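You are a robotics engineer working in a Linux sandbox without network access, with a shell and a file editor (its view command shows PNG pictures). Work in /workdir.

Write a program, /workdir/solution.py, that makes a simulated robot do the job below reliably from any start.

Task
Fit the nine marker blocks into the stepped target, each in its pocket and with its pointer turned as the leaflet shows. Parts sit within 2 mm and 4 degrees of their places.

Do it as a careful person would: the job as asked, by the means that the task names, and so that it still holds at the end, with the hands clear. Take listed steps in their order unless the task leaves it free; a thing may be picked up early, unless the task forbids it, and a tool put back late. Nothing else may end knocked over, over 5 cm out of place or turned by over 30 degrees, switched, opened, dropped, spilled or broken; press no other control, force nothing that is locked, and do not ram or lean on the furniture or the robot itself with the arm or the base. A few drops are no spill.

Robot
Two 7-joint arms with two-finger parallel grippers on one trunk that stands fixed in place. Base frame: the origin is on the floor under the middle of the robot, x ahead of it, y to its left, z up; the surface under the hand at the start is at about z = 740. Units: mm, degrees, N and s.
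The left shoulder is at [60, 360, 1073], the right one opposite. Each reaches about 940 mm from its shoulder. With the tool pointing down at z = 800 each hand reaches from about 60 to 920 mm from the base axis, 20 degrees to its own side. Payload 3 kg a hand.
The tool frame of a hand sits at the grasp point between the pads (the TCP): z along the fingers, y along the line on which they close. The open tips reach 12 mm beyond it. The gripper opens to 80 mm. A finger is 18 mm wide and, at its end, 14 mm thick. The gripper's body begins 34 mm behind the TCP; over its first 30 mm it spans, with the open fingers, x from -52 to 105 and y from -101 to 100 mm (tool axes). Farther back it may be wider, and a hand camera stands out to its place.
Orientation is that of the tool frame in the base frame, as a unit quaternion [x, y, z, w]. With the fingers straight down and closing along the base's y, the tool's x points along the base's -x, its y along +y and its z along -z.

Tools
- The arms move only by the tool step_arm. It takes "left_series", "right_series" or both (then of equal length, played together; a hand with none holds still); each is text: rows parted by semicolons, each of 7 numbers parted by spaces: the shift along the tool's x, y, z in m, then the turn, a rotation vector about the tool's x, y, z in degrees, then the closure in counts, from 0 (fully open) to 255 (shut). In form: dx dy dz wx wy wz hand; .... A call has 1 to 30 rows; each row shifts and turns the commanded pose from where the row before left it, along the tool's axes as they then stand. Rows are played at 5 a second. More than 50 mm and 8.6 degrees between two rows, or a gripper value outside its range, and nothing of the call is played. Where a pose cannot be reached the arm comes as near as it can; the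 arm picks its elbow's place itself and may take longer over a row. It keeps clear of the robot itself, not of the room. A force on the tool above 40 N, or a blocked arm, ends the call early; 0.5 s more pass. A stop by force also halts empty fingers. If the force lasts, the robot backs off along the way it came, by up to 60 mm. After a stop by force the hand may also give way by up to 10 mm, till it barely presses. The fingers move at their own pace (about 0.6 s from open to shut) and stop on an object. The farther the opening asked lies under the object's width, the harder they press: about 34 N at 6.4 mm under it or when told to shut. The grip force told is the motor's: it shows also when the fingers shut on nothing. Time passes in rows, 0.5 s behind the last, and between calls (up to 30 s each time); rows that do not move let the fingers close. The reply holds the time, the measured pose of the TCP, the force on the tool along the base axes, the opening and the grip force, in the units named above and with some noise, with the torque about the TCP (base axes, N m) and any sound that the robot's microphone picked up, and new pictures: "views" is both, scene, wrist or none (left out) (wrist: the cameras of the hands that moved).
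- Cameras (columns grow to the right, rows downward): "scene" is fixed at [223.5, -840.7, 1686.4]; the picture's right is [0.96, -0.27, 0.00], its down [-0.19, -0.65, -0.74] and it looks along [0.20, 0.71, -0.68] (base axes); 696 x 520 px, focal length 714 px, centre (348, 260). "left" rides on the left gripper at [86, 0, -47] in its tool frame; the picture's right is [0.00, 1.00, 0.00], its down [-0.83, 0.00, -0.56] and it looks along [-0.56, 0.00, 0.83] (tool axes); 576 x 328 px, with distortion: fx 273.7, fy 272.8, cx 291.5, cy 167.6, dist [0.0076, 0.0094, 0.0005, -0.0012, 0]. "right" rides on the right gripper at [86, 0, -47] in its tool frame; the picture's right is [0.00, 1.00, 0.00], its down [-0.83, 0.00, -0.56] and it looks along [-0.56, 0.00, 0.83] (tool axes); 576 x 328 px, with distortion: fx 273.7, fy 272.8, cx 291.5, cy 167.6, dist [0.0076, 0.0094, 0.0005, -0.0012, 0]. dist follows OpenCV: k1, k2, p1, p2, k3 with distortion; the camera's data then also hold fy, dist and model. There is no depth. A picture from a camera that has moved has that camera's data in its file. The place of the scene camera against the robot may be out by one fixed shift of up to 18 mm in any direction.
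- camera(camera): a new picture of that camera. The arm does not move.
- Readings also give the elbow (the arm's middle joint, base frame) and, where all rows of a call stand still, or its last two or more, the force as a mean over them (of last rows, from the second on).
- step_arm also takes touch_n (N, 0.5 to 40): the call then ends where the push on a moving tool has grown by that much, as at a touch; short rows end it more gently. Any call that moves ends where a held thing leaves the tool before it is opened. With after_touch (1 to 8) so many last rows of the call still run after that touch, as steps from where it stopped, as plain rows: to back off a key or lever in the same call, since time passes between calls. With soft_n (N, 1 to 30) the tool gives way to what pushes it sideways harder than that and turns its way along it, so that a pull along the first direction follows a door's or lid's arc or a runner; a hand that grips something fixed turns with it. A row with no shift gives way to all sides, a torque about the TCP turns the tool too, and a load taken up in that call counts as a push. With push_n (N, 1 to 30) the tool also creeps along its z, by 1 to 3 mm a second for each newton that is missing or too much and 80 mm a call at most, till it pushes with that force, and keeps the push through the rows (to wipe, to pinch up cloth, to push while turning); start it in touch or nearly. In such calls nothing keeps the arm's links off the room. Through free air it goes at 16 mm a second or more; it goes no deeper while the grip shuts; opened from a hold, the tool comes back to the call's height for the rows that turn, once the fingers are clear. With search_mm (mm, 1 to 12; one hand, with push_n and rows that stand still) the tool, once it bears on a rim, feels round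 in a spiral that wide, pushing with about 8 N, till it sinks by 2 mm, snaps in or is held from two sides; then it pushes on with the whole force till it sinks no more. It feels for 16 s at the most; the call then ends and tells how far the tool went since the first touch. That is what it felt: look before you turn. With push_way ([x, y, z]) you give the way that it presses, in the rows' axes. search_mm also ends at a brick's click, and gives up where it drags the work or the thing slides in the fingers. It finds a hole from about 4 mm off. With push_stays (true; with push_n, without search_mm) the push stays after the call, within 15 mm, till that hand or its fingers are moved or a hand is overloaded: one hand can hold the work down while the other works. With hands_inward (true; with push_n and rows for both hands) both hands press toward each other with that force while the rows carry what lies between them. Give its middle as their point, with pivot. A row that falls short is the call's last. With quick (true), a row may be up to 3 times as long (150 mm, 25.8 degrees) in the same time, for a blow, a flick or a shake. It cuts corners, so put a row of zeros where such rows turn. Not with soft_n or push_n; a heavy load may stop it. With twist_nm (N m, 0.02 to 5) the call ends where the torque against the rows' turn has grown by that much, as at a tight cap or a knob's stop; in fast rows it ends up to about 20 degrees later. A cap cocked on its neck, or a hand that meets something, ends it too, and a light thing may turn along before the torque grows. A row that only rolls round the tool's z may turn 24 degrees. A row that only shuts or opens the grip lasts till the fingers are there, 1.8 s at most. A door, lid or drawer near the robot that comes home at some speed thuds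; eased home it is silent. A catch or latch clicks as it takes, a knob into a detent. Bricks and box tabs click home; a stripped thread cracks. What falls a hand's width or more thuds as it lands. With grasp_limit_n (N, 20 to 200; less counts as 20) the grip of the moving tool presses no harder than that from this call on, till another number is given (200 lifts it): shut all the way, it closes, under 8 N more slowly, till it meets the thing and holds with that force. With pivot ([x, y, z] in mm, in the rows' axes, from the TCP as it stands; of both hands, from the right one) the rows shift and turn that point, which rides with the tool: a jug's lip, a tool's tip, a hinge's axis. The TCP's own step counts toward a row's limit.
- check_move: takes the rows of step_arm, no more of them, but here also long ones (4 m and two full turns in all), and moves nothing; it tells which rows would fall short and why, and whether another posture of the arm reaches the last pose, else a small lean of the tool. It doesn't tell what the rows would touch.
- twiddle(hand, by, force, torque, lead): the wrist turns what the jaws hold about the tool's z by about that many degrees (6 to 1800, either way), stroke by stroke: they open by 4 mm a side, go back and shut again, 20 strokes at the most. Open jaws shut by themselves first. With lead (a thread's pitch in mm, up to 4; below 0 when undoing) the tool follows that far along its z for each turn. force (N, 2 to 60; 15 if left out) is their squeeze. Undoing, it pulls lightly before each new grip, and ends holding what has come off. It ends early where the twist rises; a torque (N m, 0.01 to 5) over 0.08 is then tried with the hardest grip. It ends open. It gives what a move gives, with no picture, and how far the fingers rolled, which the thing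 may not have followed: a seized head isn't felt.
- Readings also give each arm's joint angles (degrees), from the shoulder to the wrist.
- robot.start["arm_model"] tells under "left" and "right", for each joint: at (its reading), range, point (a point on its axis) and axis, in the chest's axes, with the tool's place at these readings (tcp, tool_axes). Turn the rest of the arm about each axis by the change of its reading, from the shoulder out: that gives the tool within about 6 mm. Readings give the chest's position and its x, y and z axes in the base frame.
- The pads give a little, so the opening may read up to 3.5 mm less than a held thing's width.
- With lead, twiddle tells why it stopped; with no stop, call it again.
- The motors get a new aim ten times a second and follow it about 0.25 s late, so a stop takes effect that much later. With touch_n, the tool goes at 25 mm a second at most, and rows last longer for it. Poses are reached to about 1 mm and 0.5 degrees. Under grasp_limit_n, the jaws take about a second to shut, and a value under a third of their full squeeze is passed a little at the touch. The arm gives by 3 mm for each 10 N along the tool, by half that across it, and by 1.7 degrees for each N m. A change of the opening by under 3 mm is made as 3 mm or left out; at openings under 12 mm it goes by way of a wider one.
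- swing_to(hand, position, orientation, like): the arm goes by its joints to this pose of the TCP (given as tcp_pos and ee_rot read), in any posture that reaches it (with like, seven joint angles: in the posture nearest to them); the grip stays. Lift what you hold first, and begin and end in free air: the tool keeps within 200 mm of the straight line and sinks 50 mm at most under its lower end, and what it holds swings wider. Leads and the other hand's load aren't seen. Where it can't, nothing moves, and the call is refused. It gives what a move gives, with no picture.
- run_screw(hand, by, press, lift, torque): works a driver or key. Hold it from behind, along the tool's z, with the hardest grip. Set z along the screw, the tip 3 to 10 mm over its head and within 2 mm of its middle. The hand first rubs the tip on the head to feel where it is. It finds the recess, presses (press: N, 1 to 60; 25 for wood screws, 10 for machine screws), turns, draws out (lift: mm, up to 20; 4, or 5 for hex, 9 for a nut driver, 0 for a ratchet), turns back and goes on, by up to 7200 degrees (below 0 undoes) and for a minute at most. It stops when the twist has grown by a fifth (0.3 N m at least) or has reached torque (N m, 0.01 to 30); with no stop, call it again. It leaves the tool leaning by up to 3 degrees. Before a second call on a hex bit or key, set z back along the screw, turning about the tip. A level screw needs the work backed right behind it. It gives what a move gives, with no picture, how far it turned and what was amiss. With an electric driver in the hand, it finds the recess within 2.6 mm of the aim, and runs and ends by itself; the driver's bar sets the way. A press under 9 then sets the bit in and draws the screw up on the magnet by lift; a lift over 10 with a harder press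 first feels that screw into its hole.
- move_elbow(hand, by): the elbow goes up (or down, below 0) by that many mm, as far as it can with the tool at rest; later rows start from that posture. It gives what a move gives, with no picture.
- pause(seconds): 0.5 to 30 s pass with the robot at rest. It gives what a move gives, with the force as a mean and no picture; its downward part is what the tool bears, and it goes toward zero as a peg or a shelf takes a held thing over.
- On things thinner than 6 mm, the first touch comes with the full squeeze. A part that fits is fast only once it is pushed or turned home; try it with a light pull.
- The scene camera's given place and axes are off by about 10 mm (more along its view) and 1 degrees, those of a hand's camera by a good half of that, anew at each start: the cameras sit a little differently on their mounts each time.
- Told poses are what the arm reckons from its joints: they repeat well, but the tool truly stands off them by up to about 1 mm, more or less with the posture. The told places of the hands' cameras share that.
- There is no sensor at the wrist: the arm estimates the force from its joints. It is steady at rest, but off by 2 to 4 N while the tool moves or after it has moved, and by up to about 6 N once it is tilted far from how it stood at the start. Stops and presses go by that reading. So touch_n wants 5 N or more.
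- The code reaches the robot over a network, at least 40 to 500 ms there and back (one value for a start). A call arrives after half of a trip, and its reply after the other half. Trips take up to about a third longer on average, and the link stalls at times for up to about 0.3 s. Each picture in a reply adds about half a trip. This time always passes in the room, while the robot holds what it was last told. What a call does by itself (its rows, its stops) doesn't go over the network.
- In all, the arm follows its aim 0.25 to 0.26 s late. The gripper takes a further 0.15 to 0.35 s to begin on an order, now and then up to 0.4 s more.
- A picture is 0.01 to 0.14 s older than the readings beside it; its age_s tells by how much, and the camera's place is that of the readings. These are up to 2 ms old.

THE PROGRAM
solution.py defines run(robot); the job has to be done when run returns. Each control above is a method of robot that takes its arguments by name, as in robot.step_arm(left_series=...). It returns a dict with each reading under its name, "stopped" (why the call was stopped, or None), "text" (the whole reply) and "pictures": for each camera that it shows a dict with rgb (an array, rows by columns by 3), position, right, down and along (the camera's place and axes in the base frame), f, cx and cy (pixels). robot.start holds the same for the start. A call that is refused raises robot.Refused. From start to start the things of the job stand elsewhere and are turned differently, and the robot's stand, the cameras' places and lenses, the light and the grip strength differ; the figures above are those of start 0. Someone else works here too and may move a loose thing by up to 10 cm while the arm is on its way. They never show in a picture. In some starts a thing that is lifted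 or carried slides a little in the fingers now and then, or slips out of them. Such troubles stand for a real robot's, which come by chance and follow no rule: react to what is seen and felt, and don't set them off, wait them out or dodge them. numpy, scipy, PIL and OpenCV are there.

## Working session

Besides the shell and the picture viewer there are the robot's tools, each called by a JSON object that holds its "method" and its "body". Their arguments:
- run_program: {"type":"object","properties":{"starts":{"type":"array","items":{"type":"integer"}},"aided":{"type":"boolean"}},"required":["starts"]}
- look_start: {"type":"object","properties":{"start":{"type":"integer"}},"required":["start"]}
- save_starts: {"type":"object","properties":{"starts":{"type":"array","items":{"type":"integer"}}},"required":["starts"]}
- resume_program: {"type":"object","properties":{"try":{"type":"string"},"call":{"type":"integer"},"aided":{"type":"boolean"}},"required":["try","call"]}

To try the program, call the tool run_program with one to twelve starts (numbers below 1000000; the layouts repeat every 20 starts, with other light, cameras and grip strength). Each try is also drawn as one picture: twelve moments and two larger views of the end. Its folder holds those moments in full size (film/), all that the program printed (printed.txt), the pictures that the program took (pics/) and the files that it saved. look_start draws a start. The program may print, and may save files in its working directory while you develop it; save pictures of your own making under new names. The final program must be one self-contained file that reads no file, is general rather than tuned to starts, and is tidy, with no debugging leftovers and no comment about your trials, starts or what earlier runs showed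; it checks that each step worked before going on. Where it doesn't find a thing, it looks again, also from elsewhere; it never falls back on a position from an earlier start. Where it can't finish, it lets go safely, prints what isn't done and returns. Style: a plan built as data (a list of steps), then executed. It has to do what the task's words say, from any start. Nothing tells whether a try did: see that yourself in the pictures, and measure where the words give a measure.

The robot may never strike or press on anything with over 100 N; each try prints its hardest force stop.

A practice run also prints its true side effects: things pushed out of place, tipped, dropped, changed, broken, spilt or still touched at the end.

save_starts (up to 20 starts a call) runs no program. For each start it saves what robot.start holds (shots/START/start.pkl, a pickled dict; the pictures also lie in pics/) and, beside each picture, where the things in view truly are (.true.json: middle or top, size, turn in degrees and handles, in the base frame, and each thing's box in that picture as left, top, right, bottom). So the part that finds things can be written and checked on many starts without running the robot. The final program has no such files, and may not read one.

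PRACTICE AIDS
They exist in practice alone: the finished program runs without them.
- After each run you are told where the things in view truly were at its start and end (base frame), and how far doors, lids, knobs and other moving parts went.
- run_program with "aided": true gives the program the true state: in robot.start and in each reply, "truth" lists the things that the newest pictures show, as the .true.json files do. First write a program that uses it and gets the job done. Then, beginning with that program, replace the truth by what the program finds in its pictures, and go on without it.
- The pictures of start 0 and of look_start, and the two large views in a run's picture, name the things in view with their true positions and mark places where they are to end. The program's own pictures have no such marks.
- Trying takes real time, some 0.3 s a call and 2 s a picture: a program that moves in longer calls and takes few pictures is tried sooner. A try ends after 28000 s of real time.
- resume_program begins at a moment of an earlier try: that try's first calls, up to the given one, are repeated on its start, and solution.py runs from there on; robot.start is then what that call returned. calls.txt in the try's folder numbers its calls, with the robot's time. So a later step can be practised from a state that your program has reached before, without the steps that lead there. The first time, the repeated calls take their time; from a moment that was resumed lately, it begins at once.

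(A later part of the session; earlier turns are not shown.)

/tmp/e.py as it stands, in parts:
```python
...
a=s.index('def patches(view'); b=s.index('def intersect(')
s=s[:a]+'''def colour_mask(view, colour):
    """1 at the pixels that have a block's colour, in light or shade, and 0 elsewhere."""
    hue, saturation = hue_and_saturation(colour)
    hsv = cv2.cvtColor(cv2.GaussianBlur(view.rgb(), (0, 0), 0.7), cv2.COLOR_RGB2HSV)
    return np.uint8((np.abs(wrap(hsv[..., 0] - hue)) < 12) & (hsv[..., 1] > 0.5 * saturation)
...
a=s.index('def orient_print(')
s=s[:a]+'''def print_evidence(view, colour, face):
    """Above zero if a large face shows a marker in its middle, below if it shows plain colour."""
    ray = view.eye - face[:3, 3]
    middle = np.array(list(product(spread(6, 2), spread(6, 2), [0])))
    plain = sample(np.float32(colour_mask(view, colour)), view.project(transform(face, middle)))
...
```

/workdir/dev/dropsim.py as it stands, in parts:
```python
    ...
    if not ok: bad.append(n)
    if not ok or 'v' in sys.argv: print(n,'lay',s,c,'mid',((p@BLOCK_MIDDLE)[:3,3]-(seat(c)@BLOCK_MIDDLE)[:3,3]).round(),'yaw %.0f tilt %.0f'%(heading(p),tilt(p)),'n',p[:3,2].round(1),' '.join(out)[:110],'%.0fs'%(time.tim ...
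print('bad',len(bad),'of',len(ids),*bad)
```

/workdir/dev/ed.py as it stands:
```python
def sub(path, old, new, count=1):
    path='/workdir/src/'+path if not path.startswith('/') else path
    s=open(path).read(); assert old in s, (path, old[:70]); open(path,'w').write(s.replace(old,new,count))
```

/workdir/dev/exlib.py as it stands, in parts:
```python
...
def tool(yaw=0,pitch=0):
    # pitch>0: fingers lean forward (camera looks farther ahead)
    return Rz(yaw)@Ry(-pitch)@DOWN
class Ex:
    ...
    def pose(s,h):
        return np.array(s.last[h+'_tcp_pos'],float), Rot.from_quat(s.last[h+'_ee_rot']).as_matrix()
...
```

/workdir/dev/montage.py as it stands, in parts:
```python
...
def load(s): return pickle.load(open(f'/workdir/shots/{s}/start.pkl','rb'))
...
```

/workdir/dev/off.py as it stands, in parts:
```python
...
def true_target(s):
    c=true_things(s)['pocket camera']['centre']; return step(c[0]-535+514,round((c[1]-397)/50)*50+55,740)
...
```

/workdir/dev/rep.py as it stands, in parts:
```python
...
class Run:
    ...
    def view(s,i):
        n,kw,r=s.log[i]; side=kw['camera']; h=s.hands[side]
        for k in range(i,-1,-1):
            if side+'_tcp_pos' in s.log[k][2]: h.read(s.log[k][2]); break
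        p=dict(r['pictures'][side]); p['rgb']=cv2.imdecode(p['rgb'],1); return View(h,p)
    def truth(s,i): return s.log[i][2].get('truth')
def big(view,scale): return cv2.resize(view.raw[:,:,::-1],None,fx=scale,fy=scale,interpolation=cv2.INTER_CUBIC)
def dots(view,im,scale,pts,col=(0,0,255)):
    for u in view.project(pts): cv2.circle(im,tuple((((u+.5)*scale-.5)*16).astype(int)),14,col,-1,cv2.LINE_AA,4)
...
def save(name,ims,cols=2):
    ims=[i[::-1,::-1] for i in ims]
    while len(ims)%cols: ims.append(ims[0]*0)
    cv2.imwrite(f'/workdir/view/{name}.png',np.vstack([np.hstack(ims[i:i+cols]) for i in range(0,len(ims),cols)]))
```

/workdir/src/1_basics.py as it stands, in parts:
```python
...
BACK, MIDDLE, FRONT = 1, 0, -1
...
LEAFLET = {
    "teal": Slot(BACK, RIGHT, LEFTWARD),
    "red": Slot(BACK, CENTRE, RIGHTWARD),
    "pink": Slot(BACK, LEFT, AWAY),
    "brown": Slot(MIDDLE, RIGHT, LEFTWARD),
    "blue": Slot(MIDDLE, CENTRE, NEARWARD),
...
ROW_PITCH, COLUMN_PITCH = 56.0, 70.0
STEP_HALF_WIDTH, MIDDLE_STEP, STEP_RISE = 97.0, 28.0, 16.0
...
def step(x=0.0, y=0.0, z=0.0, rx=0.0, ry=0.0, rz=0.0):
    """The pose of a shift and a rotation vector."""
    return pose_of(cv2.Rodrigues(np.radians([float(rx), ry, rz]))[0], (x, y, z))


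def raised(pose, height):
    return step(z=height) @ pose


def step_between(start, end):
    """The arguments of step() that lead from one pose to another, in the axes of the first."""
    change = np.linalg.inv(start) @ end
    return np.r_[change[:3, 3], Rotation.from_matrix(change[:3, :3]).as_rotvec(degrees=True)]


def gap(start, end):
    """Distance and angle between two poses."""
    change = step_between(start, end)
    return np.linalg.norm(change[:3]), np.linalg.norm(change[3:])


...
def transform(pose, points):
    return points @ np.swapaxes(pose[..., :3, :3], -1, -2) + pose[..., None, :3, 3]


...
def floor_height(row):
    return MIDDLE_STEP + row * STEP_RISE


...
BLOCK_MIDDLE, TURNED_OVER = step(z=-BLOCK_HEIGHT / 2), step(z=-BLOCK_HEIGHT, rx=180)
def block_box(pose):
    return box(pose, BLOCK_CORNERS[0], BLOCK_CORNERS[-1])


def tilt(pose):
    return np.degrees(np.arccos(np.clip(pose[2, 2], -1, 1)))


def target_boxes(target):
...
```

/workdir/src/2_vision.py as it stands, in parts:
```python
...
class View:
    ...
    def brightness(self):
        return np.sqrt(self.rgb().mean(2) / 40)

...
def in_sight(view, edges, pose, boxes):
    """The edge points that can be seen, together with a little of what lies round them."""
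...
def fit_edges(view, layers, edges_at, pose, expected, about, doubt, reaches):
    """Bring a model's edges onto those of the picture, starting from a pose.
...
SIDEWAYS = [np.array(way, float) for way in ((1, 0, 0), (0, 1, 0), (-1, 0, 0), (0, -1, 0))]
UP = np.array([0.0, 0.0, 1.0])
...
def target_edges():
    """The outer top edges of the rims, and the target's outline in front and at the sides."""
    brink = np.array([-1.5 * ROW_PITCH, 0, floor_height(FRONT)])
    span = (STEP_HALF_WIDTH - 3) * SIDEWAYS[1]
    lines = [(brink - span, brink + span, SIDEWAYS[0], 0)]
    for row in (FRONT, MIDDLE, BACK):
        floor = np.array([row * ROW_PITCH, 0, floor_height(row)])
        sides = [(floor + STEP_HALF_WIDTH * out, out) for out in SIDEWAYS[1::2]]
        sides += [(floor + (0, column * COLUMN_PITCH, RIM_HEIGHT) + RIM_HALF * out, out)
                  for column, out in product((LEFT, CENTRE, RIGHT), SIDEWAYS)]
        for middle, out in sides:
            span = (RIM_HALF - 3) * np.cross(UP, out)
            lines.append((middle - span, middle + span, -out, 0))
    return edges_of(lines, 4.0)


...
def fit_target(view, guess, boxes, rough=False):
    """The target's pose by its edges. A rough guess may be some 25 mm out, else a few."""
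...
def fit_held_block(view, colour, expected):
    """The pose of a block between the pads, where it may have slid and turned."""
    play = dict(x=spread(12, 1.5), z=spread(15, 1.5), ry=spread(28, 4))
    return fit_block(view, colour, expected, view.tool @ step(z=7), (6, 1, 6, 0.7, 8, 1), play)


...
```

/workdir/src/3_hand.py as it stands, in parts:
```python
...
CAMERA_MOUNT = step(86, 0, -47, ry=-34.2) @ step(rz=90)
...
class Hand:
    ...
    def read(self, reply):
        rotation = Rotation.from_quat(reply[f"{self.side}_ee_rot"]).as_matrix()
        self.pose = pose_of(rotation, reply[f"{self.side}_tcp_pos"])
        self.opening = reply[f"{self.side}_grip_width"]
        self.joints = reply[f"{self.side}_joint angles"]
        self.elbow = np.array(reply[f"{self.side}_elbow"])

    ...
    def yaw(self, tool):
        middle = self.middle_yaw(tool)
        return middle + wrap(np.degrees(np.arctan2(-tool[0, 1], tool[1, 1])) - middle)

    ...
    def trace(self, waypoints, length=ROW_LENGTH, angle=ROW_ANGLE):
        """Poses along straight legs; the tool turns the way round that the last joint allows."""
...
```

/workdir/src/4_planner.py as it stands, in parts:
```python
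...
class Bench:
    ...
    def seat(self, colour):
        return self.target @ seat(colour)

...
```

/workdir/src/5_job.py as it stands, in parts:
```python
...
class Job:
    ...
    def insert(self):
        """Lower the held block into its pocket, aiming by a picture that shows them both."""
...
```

```bash
cd /workdir; cat > dev/sumup.py <<'E'
"""short report of dev tries: unusual trace lines, end errors from the truth of the last pictures"""
import sys,glob,pickle,re,numpy as np
C=[(514,55),(564,105),(614,5),(514,-45),(514,105),(714,5),(514,105),(564,5),(664,-45),(564,55),(514,5),(514,-95),(614,5),(764,55),(514,-45),(564,55),(564,5),(514,5),(514,5),(614,-95)]
for d in sorted(glob.glob('/workdir/runs/%s_start*'%sys.argv[1])):
    s=int(d.split('start')[1]); T=open(d+'/trace.txt').read(); print('==',d.split('/')[-1], 'elbow',T.count('move_elbow'),'swing',T.count('swing_to'),'moves',T.count('MOVE'),'aside',T.count('ASIDE'))
    for l in T.split('\n'):
        if re.search('TESTDROP|EXAMINE|SEEK|SHORT|LOST|SEARCH |UNSURE|PRINT(?! All)|STOP|REFUSED|check:|Traceback',l): print('  ',l[:150])
    held=[(np.array(m[1].split(),float),float(m[2]),int(m[3])) for m in re.finditer(r'held \w+ \[(.*?)\] (\S+)/(\d+)',T)]
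    ft=[(np.array(m[1].split(),float),float(m[2])) for m in re.finditer(r'fit_target \[(.*?)\] (\S+)/',T)]
    print('   held: least support %.2f, most slide %.1f mm %.1f deg; target: least support calib %.2f insert %.2f, most shift %.1f'%(min(h[1] for h in held),max(np.linalg.norm(h[0][:3]) for h in held),max(abs(h[0][4]) for h in held),min(f[1] for f in ft[:6]),min(f[1] for f in ft[6:]),max(np.linalg.norm(f[0][:2]) for f in ft[6:])),'spot',re.findall(r'spot_target (\S+)',T))
    L=pickle.load(open(d+'/log.pkl','rb')); tr=[r['truth'] for n,k,r in L if n=='camera' and r.get('truth')]
    if tr:
        B=[t for t in tr[-1] if t['name']=='marker block']; want=[(x,y,z,yaw) for (x,z),ys in zip(((-56,764),(0,780),(56,796)),((0,-90,90),(180,90,0),(-90,180,0))) for y,yaw in zip((70,0,-70),ys)]
        if len(B)==9: print('   end: most off %.1f mm %.0f deg'%(max(np.linalg.norm(np.array(b['centre'])-(w[0]+C[s%20][0],w[1]+C[s%20][1],w[2])) for b,w in zip(B,want)),max(max(abs((b['yaw']-w[3]+180)%360-180),b['tilt']) for b,w in zip(B,want))))
        else: print('   end: only',len(B),'in view')
E
python dev/sumup.py 013; awk '$1>=70 && $1<=112' runs/013_start119/trace.txt | cut -c1-190
```

```text
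== 013_start104 elbow 1 swing 0 moves 10 aside 1
   held: least support 0.98, most slide 2.1 mm 2.2 deg; target: least support calib 0.88 insert 0.74, most shift 1.0 spot ['0.84']
   end: most off 1.0 mm 1 deg
== 013_start106 elbow 2 swing 0 moves 15 aside 2
   230   430   STOP stopped in row 2 (right hand): it sank and bears again, or is held from two sides; the commanded pose is now the measured one
   230   430     SEARCH [3.8 0.1 -9.1] ['stopped in row 2 (right hand): it sank and bears again, or is held from two sides; the commanded pose is now the
   248   470   STOP stopped in row 2 (left hand): it sank and bears again, or is held from two sides; the commanded pose is now the measured one
   248   470     SEARCH [-0.8 -0.4 -7.3] ['stopped in row 2 (left hand): it sank and bears again, or is held from two sides; the commanded pose is now th
   286   539   STOP stopped in row 2 (left hand): it sank and bears again, or is held from two sides; the commanded pose is now the measured one
   286   539     SEARCH [-0.8 -2.5 -8.8] ['stopped in row 2 (left hand): it sank and bears again, or is held from two sides; the commanded pose is now th
   held: least support 0.95, most slide 2.5 mm 2.4 deg; target: least support calib 0.60 insert 0.62, most shift 3.3 spot ['0.70']
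   end: most off 1.4 mm 0 deg
== 013_start109 elbow 2 swing 0 moves 12 aside 2
   126   213   STOP stopped in row 2 (right hand): it sank and bears again, or is held from two sides; the commanded pose is now the measured one
   126   213     SEARCH [-1.3 -0.2 -8.1] ['stopped in row 2 (right hand): it sank and bears again, or is held from two sides; the commanded pose is now t
   143   240   STOP stopped in row 2 (right hand): it sank and bears again, or is held from two sides; the commanded pose is now the measured one
   143   240     SEARCH [-1.5 -1.0 -8.2] ['stopped in row 2 (right hand): it sank and bears again, or is held from two sides; the commanded pose is now t
   held: least support 0.98, most slide 1.7 mm 0.9 deg; target: least support calib 0.93 insert 0.76, most shift 2.3 spot ['0.84']
   end: most off 1.0 mm 0 deg
== 013_start113 elbow 1 swing 0 moves 9 aside 0
    53   103   STOP stopped in row 2 (right hand): it sank and bears again, or is held from two sides; the commanded pose is now the measured one
    53   103     SEARCH [-1.9 -1.0 -8.3] ['stopped in row 2 (right hand): it sank and bears again, or is held from two sides; the commanded pose is now t
    71   139   STOP stopped in row 2 (left hand): it sank and bears again, or is held from two sides; the commanded pose is now the measured one
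    71   139     SEARCH [-1.7 0.6 -8.4] ['stopped in row 2 (left hand): it sank and bears again, or is held from two sides; the commanded pose is now the
   held: least support 0.95, most slide 1.1 mm 1.1 deg; target: least support calib 0.82 insert 0.75, most shift 1.7 spot ['0.71']
   end: most off 1.0 mm 1 deg
== 013_start115 elbow 1 swing 0 moves 11 aside 1
    91   176   observe 0 pink LOST
    97   183 EXAMINE pink [429 -97 764] [432.1 -99.3 765.7 -29.4 1.6] []
   200   381   STOP stopped in row 2 (left hand): it sank and bears again, or is held from two sides; the commanded pose is now the measured one
   200   381     SEARCH [-1.2 -0.3 0.1] ['stopped in row 2 (left hand): it sank and bears again, or is held from two sides; the commanded pose is now the
   held: least support 0.98, most slide 4.9 mm 0.9 deg; target: least support calib 0.89 insert 0.84, most shift 2.8 spot ['0.76']
   end: most off 1.0 mm 0 deg
== 013_start119 elbow 1 swing 0 moves 11 aside 1
    81   133 PRINT fit the pink block: the pink block is not in the fingers
    89   144 EXAMINE pink [380 -82 764] [380.1 -82.1 765.7 -157.4 1.5] []
   held: least support 0.90, most slide 1.3 mm 1.1 deg; target: least support calib 0.88 insert 0.71, most shift 1.7 spot ['0.73']
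   end: most off 1.4 mm 0 deg
 70   112     feel 12.0 [0.3 0.4 4.1] [0.1 0.0 0.0] [-1.2, 1.2, 8.5] 
 74   116   observe 3 red [0.0 0.0 0.0 0.0 0.0 -0.0] seated
 77   127 MOVE pink left from [467.3 -106.4 764.8 -159.7 0.6] to [670.1 -24.5 808.4 0.0 0.2] yaws -160 0 lean 0 [0 0 -12] 0  [28 34 21 112 -19 37 -98] 0.1s
 78   127   observe 2 pink [-1.5 0.4 0.8 -0.7 -0.5 0.8]
 80   131     feel 8.0 [-0.1 0.4 0.2] [0.1 0.1 0.2] [-0.3, 0.9, 3.0] 
 81   133 PRINT fit the pink block: the pink block is not in the fingers
 86   142 look_at left [469 -106 764] 330.0 0 [448.4 -104.1 1022.8 179.8 160.0]
 89   144 look_at left [380 -82 764] 200.0 0 [390.2 -80.7 897.3 -180.0 160.1]
 89   144 EXAMINE pink [380 -82 764] [380.1 -82.1 765.7 -157.4 1.5] []
 91   150 MOVE pink left from [380.1 -82.1 765.7 -157.4 1.5] to [670.1 -24.5 808.4 0.0 0.2] yaws -157 0 lean 0 [0 0 -12] 0  [32 25 21 128 -20 28 -89] 0.1s
 92   150   observe 2 pink [-1.1 0.3 -0.4 -1.0 -1.3 0.5]
 94   154     feel 8.0 [0.5 0.2 0.6] [0.0 0.1 0.0] [-1.5, 1.3, 2.9] 
 98   158   held pink [-0.78 -0.00 0.88 0.17 -0.01 0.08] 0.99/88 w 39.2
100   164   held pink [0.06 0.03 0.09 -0.09 0.40 0.19] 1.00/88 w 39.2
100   164   fit_target [-0.41 -0.02 -0.18 -0.23 -0.03 -0.13] 0.87/148
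101   166     feel 8.0 [-0.3 -0.0 0.1] [-0.2 0.3 -0.2] [-0.9, 0.7, 2.1] 
102   167     feel 12.0 [0.4 -0.3 4.7] [-0.1 -0.1 -0.2] [-1.7, 2.0, 10.6] 
106   171   observe 3 pink [0.0 -0.0 0.0 -0.0 0.0 0.0] seated
108   176 MOVE brown left from [641.3 76.9 765.6 127.0 0.7] to [439.0 80.5 764.1 120.0 0.2] yaws -53 -60 lean 0 [0 0 -12] 0 ASIDE [27 36 -1 104 1 40 -27] 0.5s
109   176   observe 3 brown [0.4 -0.2 -0.6 0.1 1.1 -0.2]
111   180     feel 8.0 [0.1 0.3 0.2] [-0.2 0.5 -0.1] [-1.0, -0.8, 0.7] 
```

```bash
cd /workdir && grep -E "fit_target|calibrated|spot|leaflet|SEARCH |MOVE|feel 12" runs/013_start106/trace.txt | cut -c1-170
```

```text
  5     6 spot_target 0.70 [523.2 99.8 740.0 0.0 0.0]
 18    25 leaflet NONE 1.6s
 22    37 leaflet [629.2 21.8 740.0 0.0 0.0] 1.6s
 26    49   fit_target [-16.64 5.01 9.52 0.21 -0.20 -0.20] 0.87/422
 29    53   fit_target [-12.67 -1.40 9.28 0.24 0.02 -0.14] 1.00/407
 32    59   fit_target [-14.30 12.08 9.31 -0.20 -0.02 -0.16] 0.97/405
 32    59 calibrated right [1.12 6.41 10.74 0.19 -0.05 -0.03] [514.5 105.8 740.4 -0.2 0.1] [0.90 0.92 1.04]
 38    72   fit_target [7.60 -2.71 -5.90 -0.37 -0.16 0.79] 0.99/418
 41    76   fit_target [5.87 11.25 -5.94 0.01 -0.28 0.96] 0.60/463
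 44    82   fit_target [2.49 -8.29 -5.77 -0.61 0.12 0.94] 0.93/463
 44    82 calibrated left [1.81 -8.60 -7.99 0.32 0.23 0.07] [511.6 107.8 739.8 0.7 0.2] [1.02 1.08 1.23]
 44    82 leaflet [620.6 25.1 739.7 -0.3 0.2] 3.5s
 46    98 MOVE teal left from [329.5 -31.7 763.7 -33.3 0.9] to [568.6 38.6 807.8 90.7 0.2] yaws -123 1 lean 0 [0 0 -12] 0  [21 19 31 142 -26 23 -49] 0.1s
 55   112   fit_target [-1.36 -2.67 -1.29 0.04 0.06 0.01] 0.98/255
 57   117     feel 12.0 [0.1 -0.1 5.6] [0.2 0.1 -0.0] [0.8, 0.0, -0.8] touch
 63   132 MOVE red right from [353.4 150.0 764.1 163.7 0.6] to [567.7 108.6 807.7 -89.3 0.2] yaws 74 181 lean -15 [0 1 -10] 0  [41 37 22 104 -20 58 1] 0.1s
 72   146   fit_target [2.37 -2.28 1.07 0.08 -0.13 -0.86] 0.90/87
 74   150     feel 12.0 [0.1 0.6 4.2] [-0.0 0.2 -0.0] [0.2, -1.2, 7.8] 
 81   163 MOVE pink right from [444.2 -63.8 763.1 79.7 0.4] to [566.8 178.6 807.6 0.7 0.2] yaws 80 1 lean 0 [0 0 -12] 0  [54 18 -15 140 11 24 -50] 0.1s
 90   176   fit_target [-0.26 -2.12 0.21 -0.21 -0.24 -0.85] 0.79/141
 92   181     feel 12.0 [2.3 -0.2 5.4] [0.2 -0.0 0.4] [3.4, 0.2, 2.0] touch
 98   195 MOVE pink left from [569.8 175.6 809.2 -0.3 0.8] to [566.8 178.6 807.6 0.7 0.2] yaws -0 1 lean 0 [0 0 -12] 0  [16 17 4 130 -3 33 22] 0.1s
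107   207   fit_target [0.14 -2.81 -0.74 -0.44 0.11 -0.20] 0.86/217
109   212     feel 12.0 [-0.0 -0.1 5.0] [-0.2 -0.2 -0.1] [-0.6, 1.8, 0.4] touch
114   221 MOVE brown left from [567.3 274.6 763.3 -89.9 0.6] to [543.9 318.3 764.1 60.7 0.2] yaws -90 61 lean 0 [0 0 -12] 0 ASIDE [-7 21 15 134 -14 25 -70] 0.4s
117   224 MOVE brown left from [573.1 278.2 763.3 -90.1 0.9] to [543.9 318.3 764.1 -59.3 0.2] yaws -90 -59 lean 8 [1 0 -11] 0 ASIDE [-16 22 23 134 1 25 -86] 0.4s
132   249 MOVE brown left from [544.2 317.6 762.6 -58.8 0.6] to [512.6 37.9 791.9 90.7 0.2] yaws -149 1 lean 0 [0 0 -12] 0  [-24 20 26 139 -20 24 -129] 0.1s
141   264   fit_target [-1.32 -1.86 -1.57 -0.03 0.08 -0.02] 0.89/297
143   269     feel 12.0 [0.2 -0.3 4.9] [-0.0 -0.6 0.0] [0.1, 0.3, 0.1] touch
150   286 MOVE blue right from [357.2 219.9 764.6 -108.9 0.1] to [511.7 107.9 791.8 -179.3 0.2] yaws 71 1 lean 0 [0 0 -12] 0  [59 37 4 104 -4 39 -6] 0.1s
159   298   fit_target [-0.07 -1.73 0.52 0.15 0.06 -0.70] 0.67/195
161   303     feel 12.0 [2.1 -0.2 4.6] [-0.3 -0.2 0.1] [2.9, 1.1, 0.5] touch
166   312 MOVE yellow right from [373.8 50.1 764.1 2.9 0.8] to [510.8 177.9 791.7 -89.3 0.2] yaws 93 1 lean 0 [0 0 -12] 0  [46 20 6 134 -7 25 -35] 0.1s
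175   325   fit_target [-0.68 -2.04 0.15 -0.09 -0.21 -0.89] 0.79/158
177   330     feel 12.0 [2.6 -0.1 5.0] [-0.1 0.1 0.3] [3.9, -1.5, 8.7] 
183   338 MOVE yellow right from [514.1 176.0 793.0 -90.7 0.6] to [510.8 177.9 791.7 -89.3 0.2] yaws -1 1 lean 0 [0 0 -12] 0  [60 43 -12 90 10 48 45] 0.1s
192   350   fit_target [-0.24 -2.21 0.32 -0.15 -0.19 -0.88] 0.76/164
194   354     feel 12.0 [2.2 0.2 5.1] [-0.1 -0.2 -0.2] [2.5, -1.8, 10.6] 
201   374 MOVE purple left from [541.8 -132.5 764.1 93.8 0.3] to [456.5 37.2 776.1 -179.3 0.2] yaws -86 1 lean 0 [0 0 -8] -15  [31 42 18 96 -18 44 -29] 1.8s
210   387   fit_target [-1.49 -0.96 -1.46 0.03 -0.06 0.11] 0.88/192
212   392     feel 12.0 [0.4 -0.2 4.6] [0.1 0.0 -0.0] [0.0, 0.5, 0.4] touch
218   407 MOVE orange right from [430.7 251.7 763.8 -48.2 1.5] to [455.7 107.2 776.0 0.7 0.2] yaws -48 1 lean 0 [0 0 -12] 0  [66 48 -9 83 8 50 103] 0.1s
227   420   fit_target [-1.72 -2.00 0.87 0.10 -0.13 -0.84] 0.67/159
229   424     feel 12.0 [0.1 0.3 13.4] [-0.1 -0.2 0.2] [-0.3, 0.9, 2.5] touch
230   430     SEARCH [3.8 0.1 -9.1] ['stopped in row 2 (right hand): it sank and bears again, or is held from two sides; the commanded pose is now the measured one']
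236   445 MOVE green left from [337.9 -123.6 764.1 -20.1 0.5] to [454.8 177.1 775.8 90.7 0.2] yaws -110 1 lean 0 [0 0 -12] 0  [39 27 20 125 -19 30 -37] 0.1s
245   459   fit_target [0.04 -1.72 -0.68 -0.61 0.04 -0.13] 0.84/152
247   463     feel 12.0 [0.3 0.1 11.8] [-0.2 -0.2 0.1] [0.6, 1.1, -0.9] touch
248   470     SEARCH [-0.8 -0.4 -7.3] ['stopped in row 2 (left hand): it sank and bears again, or is held from two sides; the commanded pose is now the measured one']
258   495 MOVE teal left from [570.6 34.9 808.3 89.9 0.4] to [568.6 38.6 807.8 90.7 0.2] yaws -0 1 lean 0 [0 0 -12] 0  [35 26 -2 115 2 39 31] 0.1s
267   507   fit_target [-1.48 -2.54 -1.19 -0.18 0.27 -0.04] 0.89/180
269   512     feel 12.0 [-0.1 0.3 5.1] [0.1 -0.1 0.2] [0.3, -0.6, 0.9] touch
274   519 MOVE pink left from [570.8 175.2 808.7 0.3 0.6] to [566.8 178.6 807.6 0.7 0.2] yaws 0 1 lean 0 [0 0 -12] 0  [25 18 -5 129 1 34 20] 0.1s
283   531   fit_target [-0.38 1.10 3.85 0.19 0.22 0.03] 0.62/186
285   535     feel 12.0 [1.1 -0.2 8.5] [0.1 -0.0 0.1] [0.0, 1.3, 0.6] touch
286   539     SEARCH [-0.8 -2.5 -8.8] ['stopped in row 2 (left hand): it sank and bears again, or is held from two sides; the commanded pose is now the measured one']
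```

```bash
cd /workdir && cat > /tmp/a.py <<'E'
exec(open('/workdir/dev/rep.py').read())
R=Run('013_start106'); h=R.hands['left']; good=h.mount.copy(); ims=[]
for i in (40,282):
    h.mount=CAMERA_MOUNT if i==40 else good; v=R.view(i); g=step(514.5,105.8,740.4,rz=-.2) if i==40 else R.target
    bx=[] if i==40 else [block_box(R.target@seat(c)) for c in LEAFLET if c!='pink']
    f=fit_target(v,g,bx,rough=i==40); im=big(v,2.6); e=in_sight(v,target_edges(),f.pose,target_boxes(f.pose)+bx); dots(v,im,2.6,transform(f.pose,e.at)); ims.append(im); print(step_between(g,f.pose),f[1:])
save('a',ims,1)
E
python /tmp/a.py
```

```text
[ 5.88 11.2  -5.98  0.04 -0.22  1.01] (np.float64(0.6090712742980562), 463)
[-0.41  1.12  3.86  0.13  0.35  0.07] (np.float64(0.5771144278606966), 201)
```

View /workdir/view/a.png

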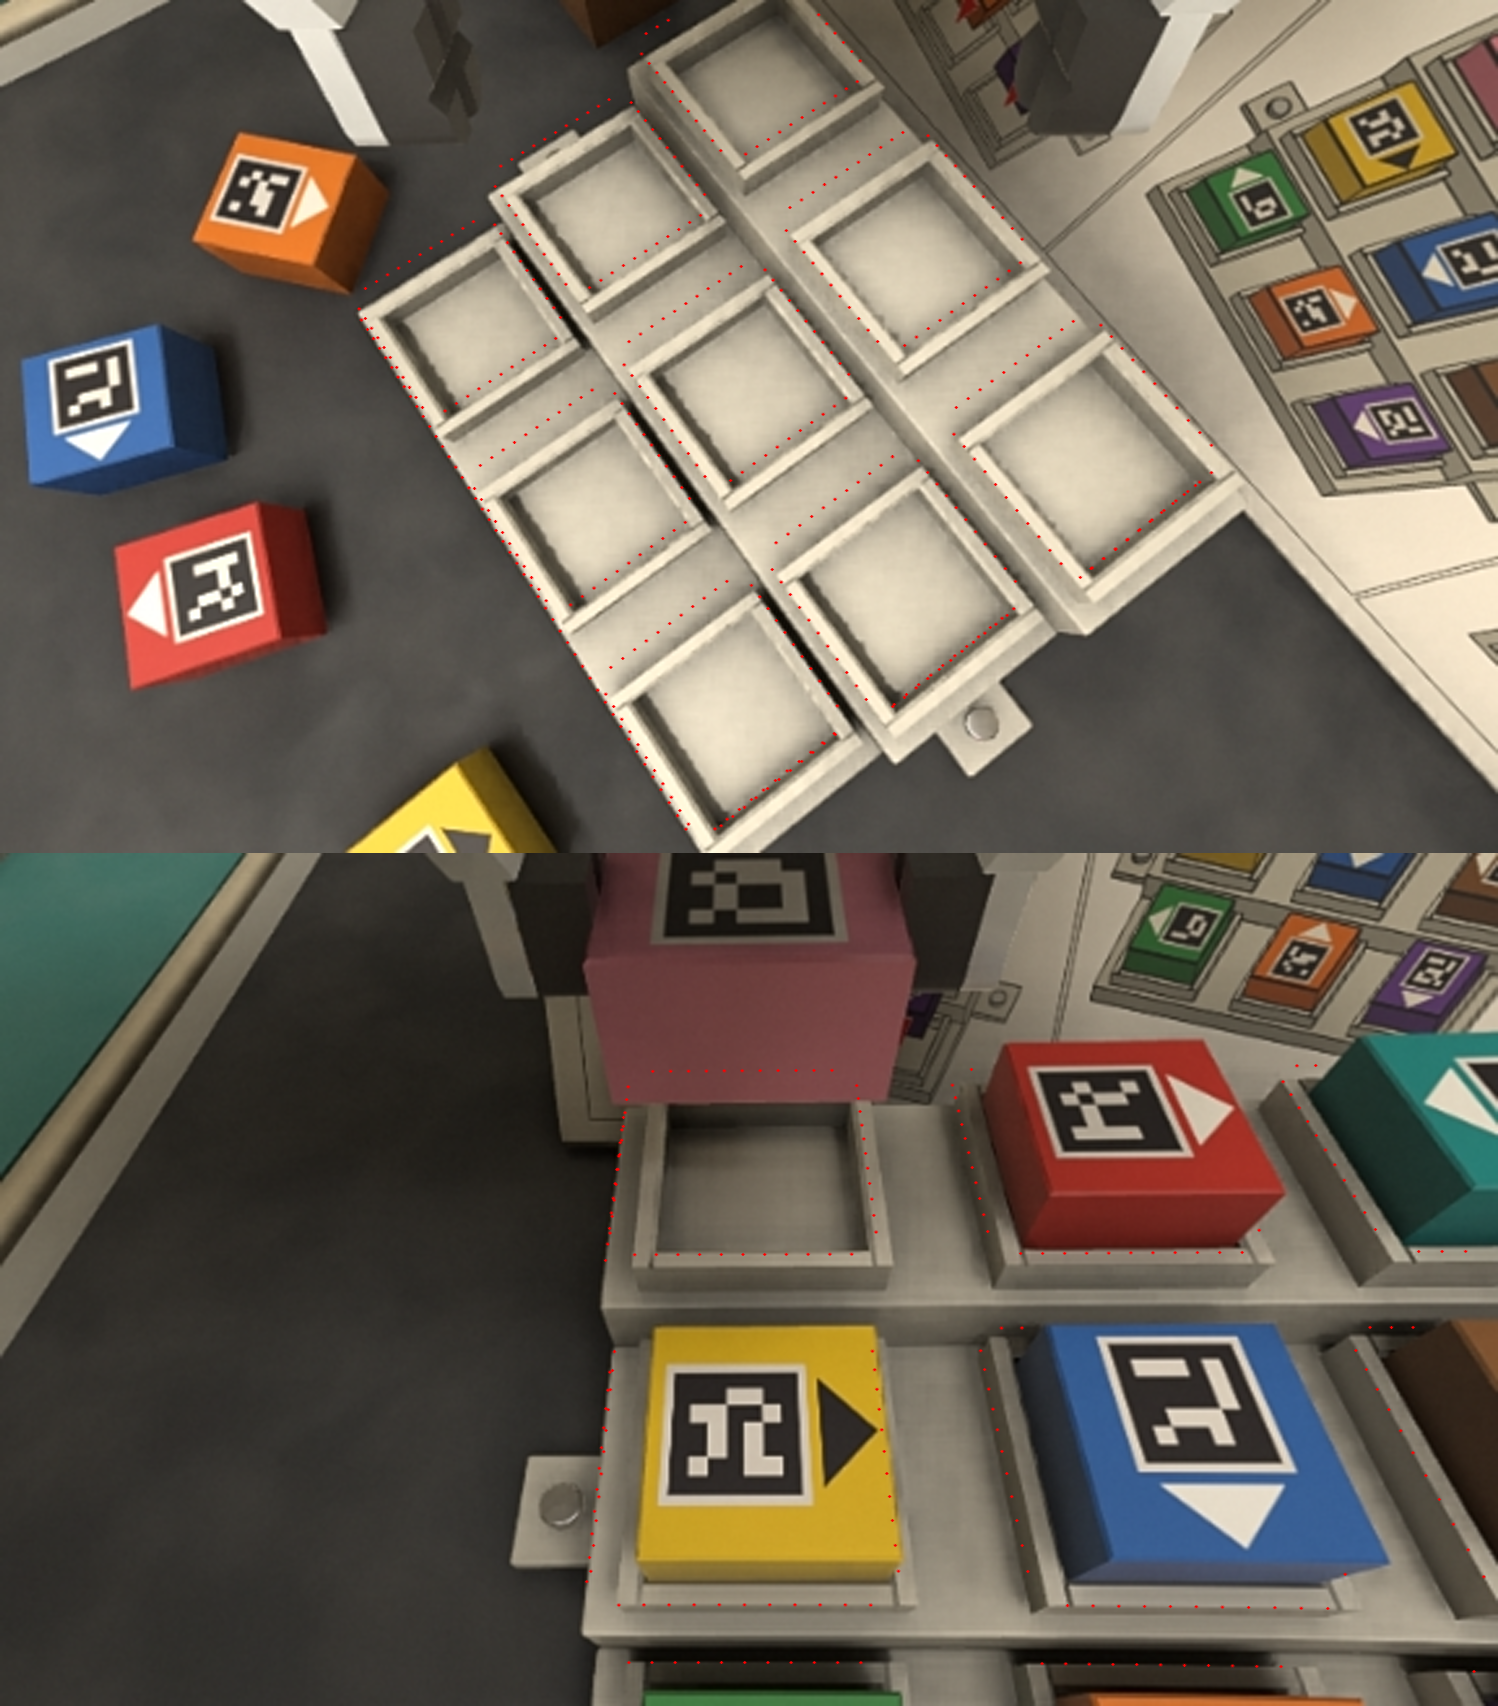

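```bash
cd /workdir && cat > dev/t15.py <<'E'
"""rough target fit on all recorded calibration views, from perturbed guesses"""
exec(open('/workdir/dev/rep.py').read())
if len(sys.argv)>1: exec(open(sys.argv[1]).read())
rng=np.random.default_rng(1); res=[]; t0=time.time()
for d in sorted(glob.glob('/workdir/runs/01[0-9]_start*')+glob.glob('/workdir/runs/009_start*')):
    R=Run(d.split('/')[-1]); first=int(re.search(r'(\d+) +\d+ MOVE',R.trace)[1])
    for h in R.hands.values(): h.mount=CAMERA_MOUNT; h.white_gain=np.ones(3,np.float32)
    for m in re.finditer(r'^ *(\d+) +\d+ +fit_target',R.trace,re.M):
        if int(m[1])>=first: break
        v=R.view(int(m[1])-1); F=[]
        for k in range(3):
            g=R.true_target@step(*rng.uniform(-12,12,2),0,rz=rng.uniform(-3,3)); F.append(fit_target(v,g,[],rough=True))
        b=max(F,key=lambda f:f.support)
        for f in F:
            wrong=gap(f.pose,b.pose)[0]>1.5; res.append((f.support,wrong))
            if wrong or f.support<.8: print(R.name,m[1],'%.2f'%f.support,'WRONG' if wrong else '',step_between(b.pose,f.pose)[:3],'best %.2f'%b.support)
res=np.array(res); print(len(res),'wrong',res[:,1].sum(),'least right %.2f'%res[res[:,1]==0,0].min(),'%.2f s each'%((time.time()-t0)/len(res)))
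E
OMP_NUM_THREADS=1 python dev/t15.py | tail -30
```

```text
Traceback (most recent call last):
  File "/workdir/dev/t15.py", line 6, in <module>
    R=Run(d.split('/')[-1]); first=int(re.search(r'(\d+) +\d+ MOVE',R.trace)[1])
                                       ~~~~~~~~~~~~~~~~~~~~~~~~~~~~~~~~~~~~~^^^
TypeError: 'NoneType' object is not subscriptable
```

```bash
cd /workdir && sed -i "s/first=int(re.search(r'(\\\\d+) +\\\\d+ MOVE',R.trace)\[1\])/first=int((re.search(r'(\\\\d+) +\\\\d+ MOVE',R.trace) or [0,999])[1])/" dev/t15.py && grep -n first= dev/t15.py && OMP_NUM_THREADS=1 python dev/t15.py | tail -30
```

```text
6:    R=Run(d.split('/')[-1]); first=int((re.search(r'(\d+) +\d+ MOVE',R.trace) or [0,999])[1])
315 wrong 0.0 least right 0.81 0.55 s each
```

```bash
cd /workdir && cat > /tmp/a.py <<'E'
exec(open('/workdir/dev/rep.py').read())
rng=np.random.default_rng(1); W=[]; 
for d in sorted(glob.glob('/workdir/runs/01[0-9]_start*')):
    R=Run(d.split('/')[-1]); first=int((re.search(r'(\d+) +\d+ MOVE',R.trace) or [0,999])[1])
    for h in R.hands.values(): h.mount=CAMERA_MOUNT; h.white_gain=np.ones(3,np.float32)
    for m in re.finditer(r'^ *(\d+) +\d+ +fit_target',R.trace,re.M):
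        if int(m[1])>=first: break
        v=R.view(int(m[1])-1); b=fit_target(v,R.true_target@step(1,1),[],rough=True)
        ea=lambda p:in_sight(v,target_edges(),p,target_boxes(p)); w=0; right=0
        for dx,dy in product((-9,-4.5,0,4.5,9),repeat=2):
            p=b.pose@step(dx,dy); f=fit_edges(v,[v.brightness()],ea,p,p,p,(9,9,9,2,2,3),(6,5,4,3,2,2))
            if gap(f.pose,b.pose)[0]>1.5: w=max(w,f.support)
            else: right+=1
        W.append((w,b.support,right))
W=np.array(W); print(len(W),'wrong support pct',np.percentile(W[:,0],[50,90,100]),'right',np.percentile(W[:,1],[0,10,50]),'min margin',(W[:,1]-W[:,0]).min(),'basin',np.percentile(W[:,2],[0,10,50]))
E
OMP_NUM_THREADS=1 python /tmp/a.py
```

```text
72 wrong support pct [0.6  0.65 0.69] right [0.81 0.85 0.93] min margin 0.17950917905975927 basin [1. 2. 3.]
```

```bash
cd /workdir && cat > dev/t16.py <<'E'
"""aim error at each insertion: estimated block-to-seat vector against the truth"""
exec(open('/workdir/dev/rep.py').read())
pre=[a for a in sys.argv[1:] if a.endswith('.py')]
for p in pre: exec(open(p).read())
E=[]
for d in sorted(sum((glob.glob('/workdir/runs/%s*'%a) for a in sys.argv[1:] if a.isdigit() or '_start' in a),[])):
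    R=Run(d.split('/')[-1]); L=R.trace.split('\n'); seated=[]
    for k,l in enumerate(L):
        m=re.match(r' *(\d+) +\d+ +held (\w+) ',l)
        if not m or 'fit_target' not in L[k+1]: continue
        i,c=int(m[1])-1,m[2]; v=R.view(i); T=[t for t in R.truth(i) or [] if t['name']=='marker block' and np.linalg.norm(np.array(t['centre'])-v.tool[:3,3])<30]
        if not T: continue
        true=step(*T[0]['centre'],rz=T[0]['yaw']+90)@np.linalg.inv(BLOCK_MIDDLE)
        h=fit_held_block(v,c,raised(R.target@seat(c),45)); bx=[block_box(h.pose)]+[block_box(R.target@seat(o)) for o in list(LEAFLET)[:list(LEAFLET).index(c)]]
        f=fit_target(v,R.target,bx); s=f.pose@seat(c)@BLOCK_MIDDLE; hm=(h.pose@BLOCK_MIDDLE)[:3,3]
        eh=hm-T[0]['centre']; et=s[:3,3]-(R.true_target@seat(c)@BLOCK_MIDDLE)[:3,3]; E.append(et-eh)
        if 'v' in sys.argv or np.hypot(*E[-1][:2])>1.5 or 'SEARCH' in L[k+5]+L[k+4]: print(R.name,i,c,v.hand.side[0],'yaw %.0f tilt %.0f'%(v.hand.yaw(v.tool),tilt(v.tool)),'held',eh.round(1),'seat',et.round(1),'aim',E[-1].round(1),'%.2f/%d'%f[1:],re.search(r'SEARCH \[.*?\]|$',L[k+5]+L[k+4])[0])
E=np.array(E); print(len(E),'mean',E.mean(0),'sd',E.std(0),'over 1.5:',(np.hypot(E[:,0],E[:,1])>1.5).sum())
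E
OMP_NUM_THREADS=1 python dev/t16.py 013 012
```

```text
012_start7 367 purple r yaw -0 tilt 179 held [-0.6  0.6 -0.1] seat [-0.6  0.4 -0.4] aim [-0.  -0.2 -0.3] 0.86/162 SEARCH [0.5 0.7 0.1]
013_start106 89 pink r yaw 1 tilt 179 held [0.2 0.3 0.6] seat [-2.7  0.9 -0.2] aim [-3.   0.5 -0.8] 0.77/141 
013_start106 158 blue r yaw 1 tilt 179 held [0.3 1.2 1.1] seat [-2.7  1.   0.4] aim [-3.  -0.3 -0.6] 0.79/192 
013_start106 174 yellow r yaw 1 tilt 179 held [0.4 0.3 0.6] seat [-3.   0.9 -0.2] aim [-3.4  0.6 -0.9] 0.79/159 
013_start106 191 yellow r yaw 1 tilt 179 held [0.4 1.  0.7] seat [-2.5  0.8 -0.1] aim [-2.9 -0.2 -0.8] 0.76/163 
013_start106 226 orange r yaw 1 tilt 180 held [0.2 0.3 0.9] seat [-4.1  0.9  0.7] aim [-4.3  0.5 -0.2] 0.67/159 SEARCH [3.8 0.1 -9.1]
013_start106 244 green l yaw 1 tilt 180 held [-2.4  0.5 -0.8] seat [-3.1  0.8 -1.5] aim [-0.6  0.2 -0.7] 0.84/153 SEARCH [-0.8 -0.4 -7.3]
013_start106 282 pink l yaw 1 tilt 179 held [-2.9  0.6 -1.2] seat [-3.4  4.4  4. ] aim [-0.6  3.7  5.2] 0.63/218 SEARCH [-0.8 -2.5 -8.8]
013_start109 122 brown r yaw 180 tilt 179 held [-0.   0.3 -0.4] seat [ 1.2  1.  -0.2] aim [1.3 0.7 0.3] 0.78/187 SEARCH [-1.3 -0.2 -8.1]
013_start109 139 blue r yaw 180 tilt 179 held [-0.7  0.3 -0.5] seat [ 0.1  1.2 -0.3] aim [0.8 0.9 0.2] 0.62/168 SEARCH [-1.5 -1.0 -8.2]
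013_start113 49 teal r yaw 180 tilt 159 held [-0.6 -0.2 -0.3] seat [ 2.1  0.2 -0.5] aim [ 2.7  0.4 -0.2] 0.81/118 SEARCH [-1.9 -1.0 -8.3]
013_start113 67 red l yaw -180 tilt 158 held [-0.1  0.3 -0.2] seat [1.9 0.5 0.3] aim [1.9 0.2 0.5] 0.80/85 SEARCH [-1.7 0.6 -8.4]
013_start115 196 orange l yaw 0 tilt 179 held [-0.4  0.4  0.9] seat [-0.3  0.3  0.5] aim [ 0.1 -0.2 -0.5] 0.96/158 SEARCH [-1.2 -0.3 0.1]
75 mean [-0.09  0.19 -0.46] sd [1.03 0.54 0.78] over 1.5: 8
```

```bash
cd /workdir && cat > /tmp/a.py <<'E'
exec(open('/workdir/dev/rep.py').read())
ims=[]
for name,i,c in (('013_start113',49,'teal'),('013_start109',139,'blue')):
    R=Run(name); v=R.view(i); h=fit_held_block(v,c,raised(R.target@seat(c),45)); bx=[block_box(h.pose)]+[block_box(R.target@seat(o)) for o in list(LEAFLET)[:list(LEAFLET).index(c)]]
    f=fit_target(v,R.target,bx); im=big(v,2.6); e=in_sight(v,target_edges(),f.pose,target_boxes(f.pose)+bx); dots(v,im,2.6,transform(f.pose,e.at)); dots(v,im,2.6,transform(R.true_target,e.at),(0,255,0)); ims.append(im); print(step_between(R.true_target,f.pose),step_between(R.true_target,R.target),f[1:])
save('a',ims,1)
E
python /tmp/a.py
```

```text
[ 0.7  -0.34  0.23  0.11  0.6   0.65] [ 0.   0.6 -0.2  0.   0.  -0.1] (np.float64(0.8050847457627118), 118)
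[ 0.2   1.29 -0.31  0.14 -0.16 -0.18] [-0.4  0.2  0.   0.   0.  -0.1] (np.float64(0.625), 168)
```

View /workdir/view/a.png

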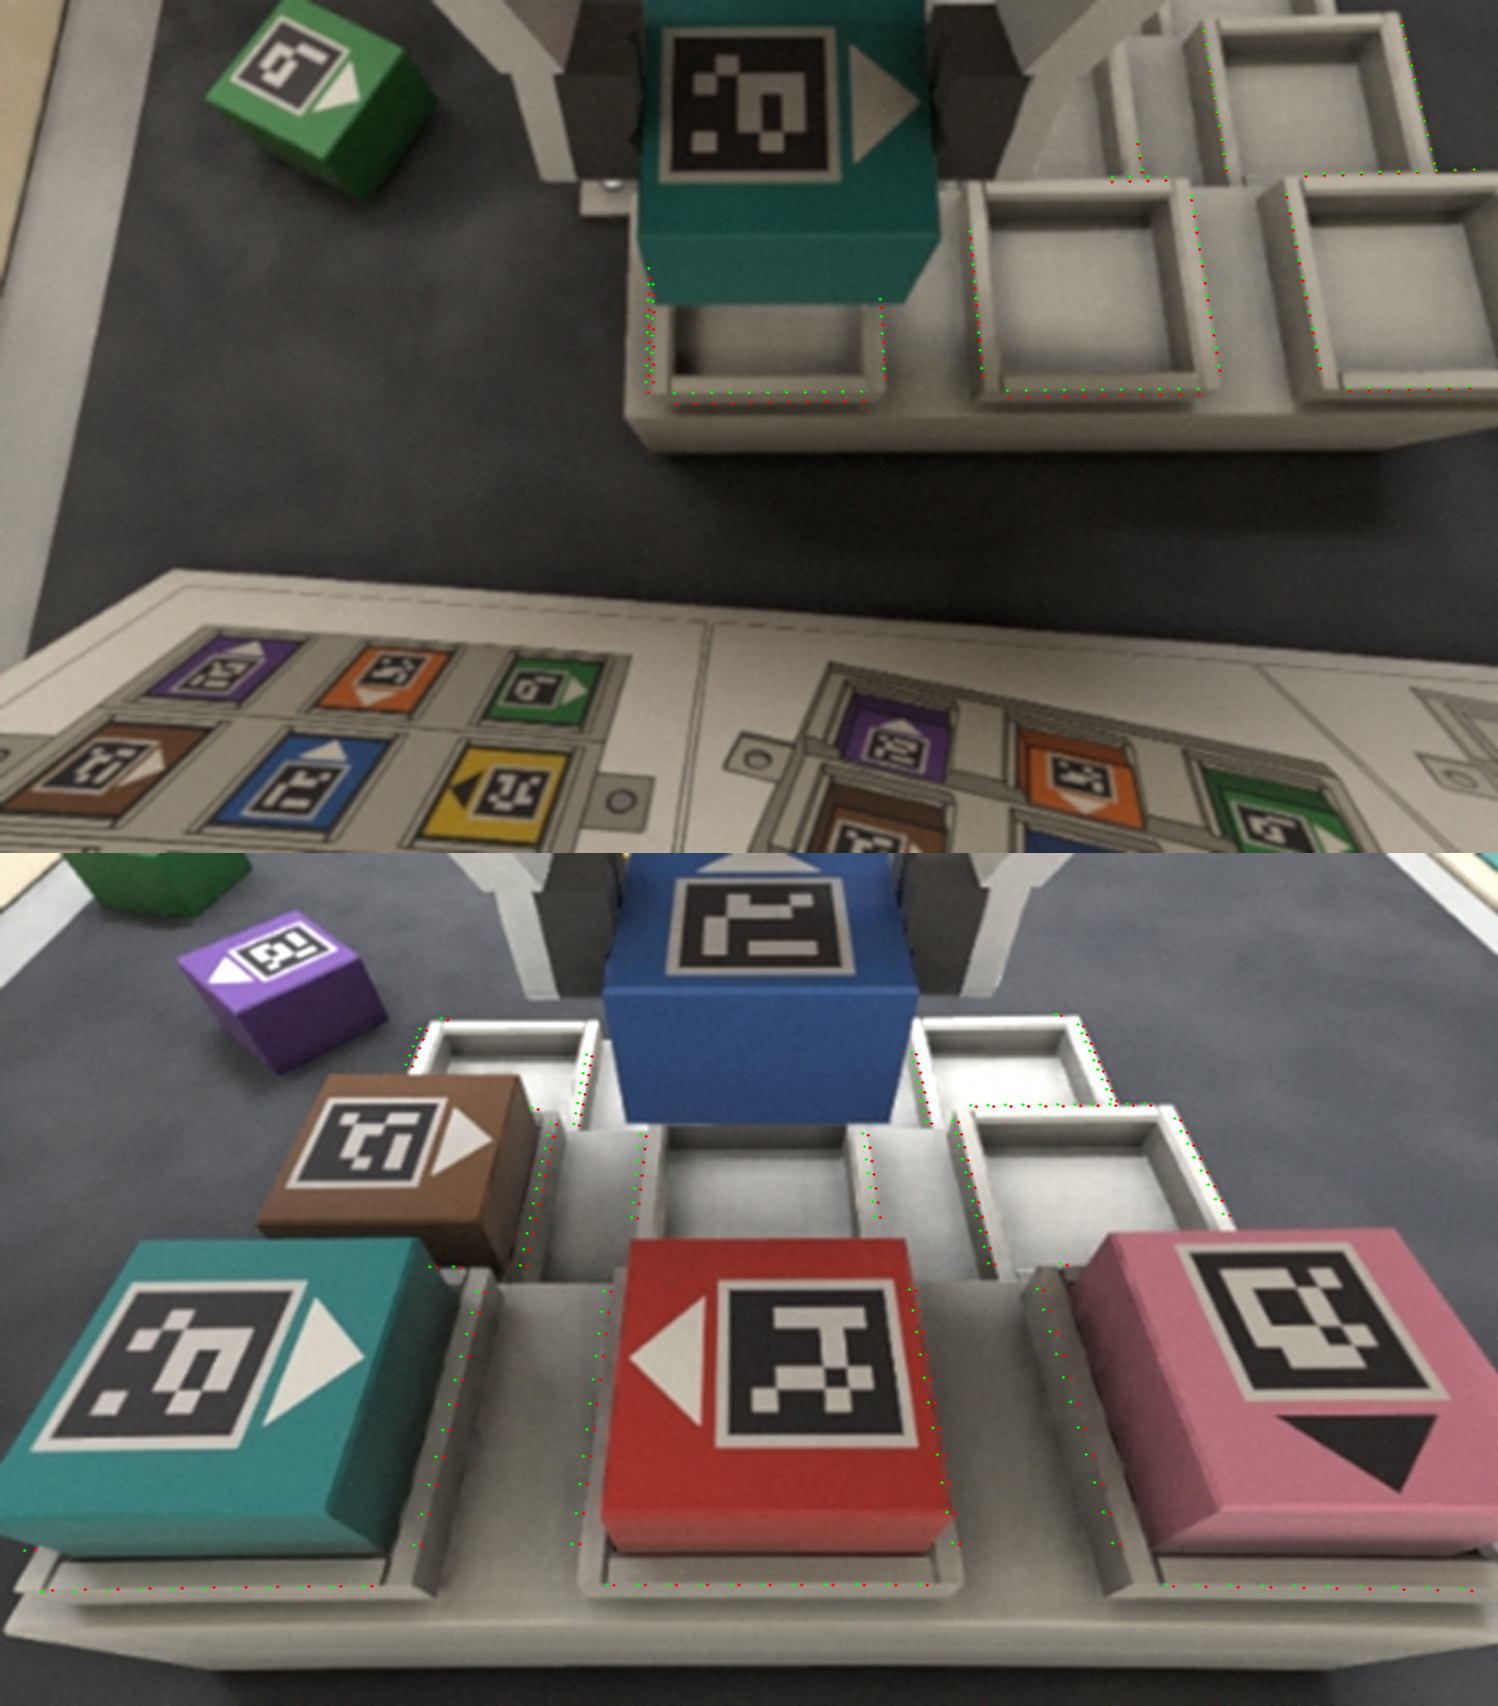

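```bash
cd /workdir && cp -r src /tmp/src_bak && python - <<'E'
import sys; sys.path.insert(0,'/workdir/dev')
from ed import sub
V='2_vision.py'
sub(V,'''    """The outer top edges of the rims, and the target's outline in front and at the sides."""
    brink = np.array([-1.5 * ROW_PITCH, 0, floor_height(FRONT)])
    span = (STEP_HALF_WIDTH - 3) * SIDEWAYS[1]
    lines = [(brink - span, brink + span, SIDEWAYS[0], 0)]
''','''    """The outer top edges of the rims, and the target's outline against the mat."""
    brink, foot = np.array([(-1.5 * ROW_PITCH, 0, floor_height(FRONT)), (1.5 * ROW_PITCH, 0, 0)])
    span = (STEP_HALF_WIDTH - 3) * SIDEWAYS[1]
    lines = [(brink - span, brink + span, SIDEWAYS[0], 0), (foot - span, foot + span, UP, 0)]
''')
E
OMP_NUM_THREADS=1 python dev/t16.py 013_start104 013_start109 013_start11 012 | cut -c1-170
```

```text
012_start7 367 purple r yaw -0 tilt 179 held [-0.6  0.6 -0.1] seat [-0.6  0.4 -0.4] aim [-0.  -0.2 -0.3] 0.86/162 SEARCH [0.5 0.7 0.1]
013_start109 122 brown r yaw 180 tilt 179 held [-0.   0.3 -0.4] seat [ 0.8  1.2 -0.2] aim [0.9 0.9 0.3] 0.72/225 SEARCH [-1.3 -0.2 -8.1]
013_start109 139 blue r yaw 180 tilt 179 held [-0.7  0.3 -0.5] seat [ 0.2  1.2 -0.3] aim [0.9 0.9 0.2] 0.69/214 SEARCH [-1.5 -1.0 -8.2]
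013_start113 49 teal r yaw 180 tilt 159 held [-0.6 -0.2 -0.3] seat [-0.1  0.3 -0.8] aim [ 0.5  0.5 -0.4] 0.95/170 SEARCH [-1.9 -1.0 -8.3]
013_start113 67 red l yaw -180 tilt 158 held [-0.1  0.3 -0.2] seat [1.7 0.5 0.2] aim [1.8 0.2 0.4] 0.91/131 SEARCH [-1.7 0.6 -8.4]
013_start115 196 orange l yaw 0 tilt 179 held [-0.4  0.4  0.9] seat [-0.3  0.3  0.5] aim [ 0.1 -0.2 -0.5] 0.96/158 SEARCH [-1.2 -0.3 0.1]
62 mean [ 0.11  0.14 -0.5 ] sd [0.46 0.36 0.43] over 1.5: 1
```

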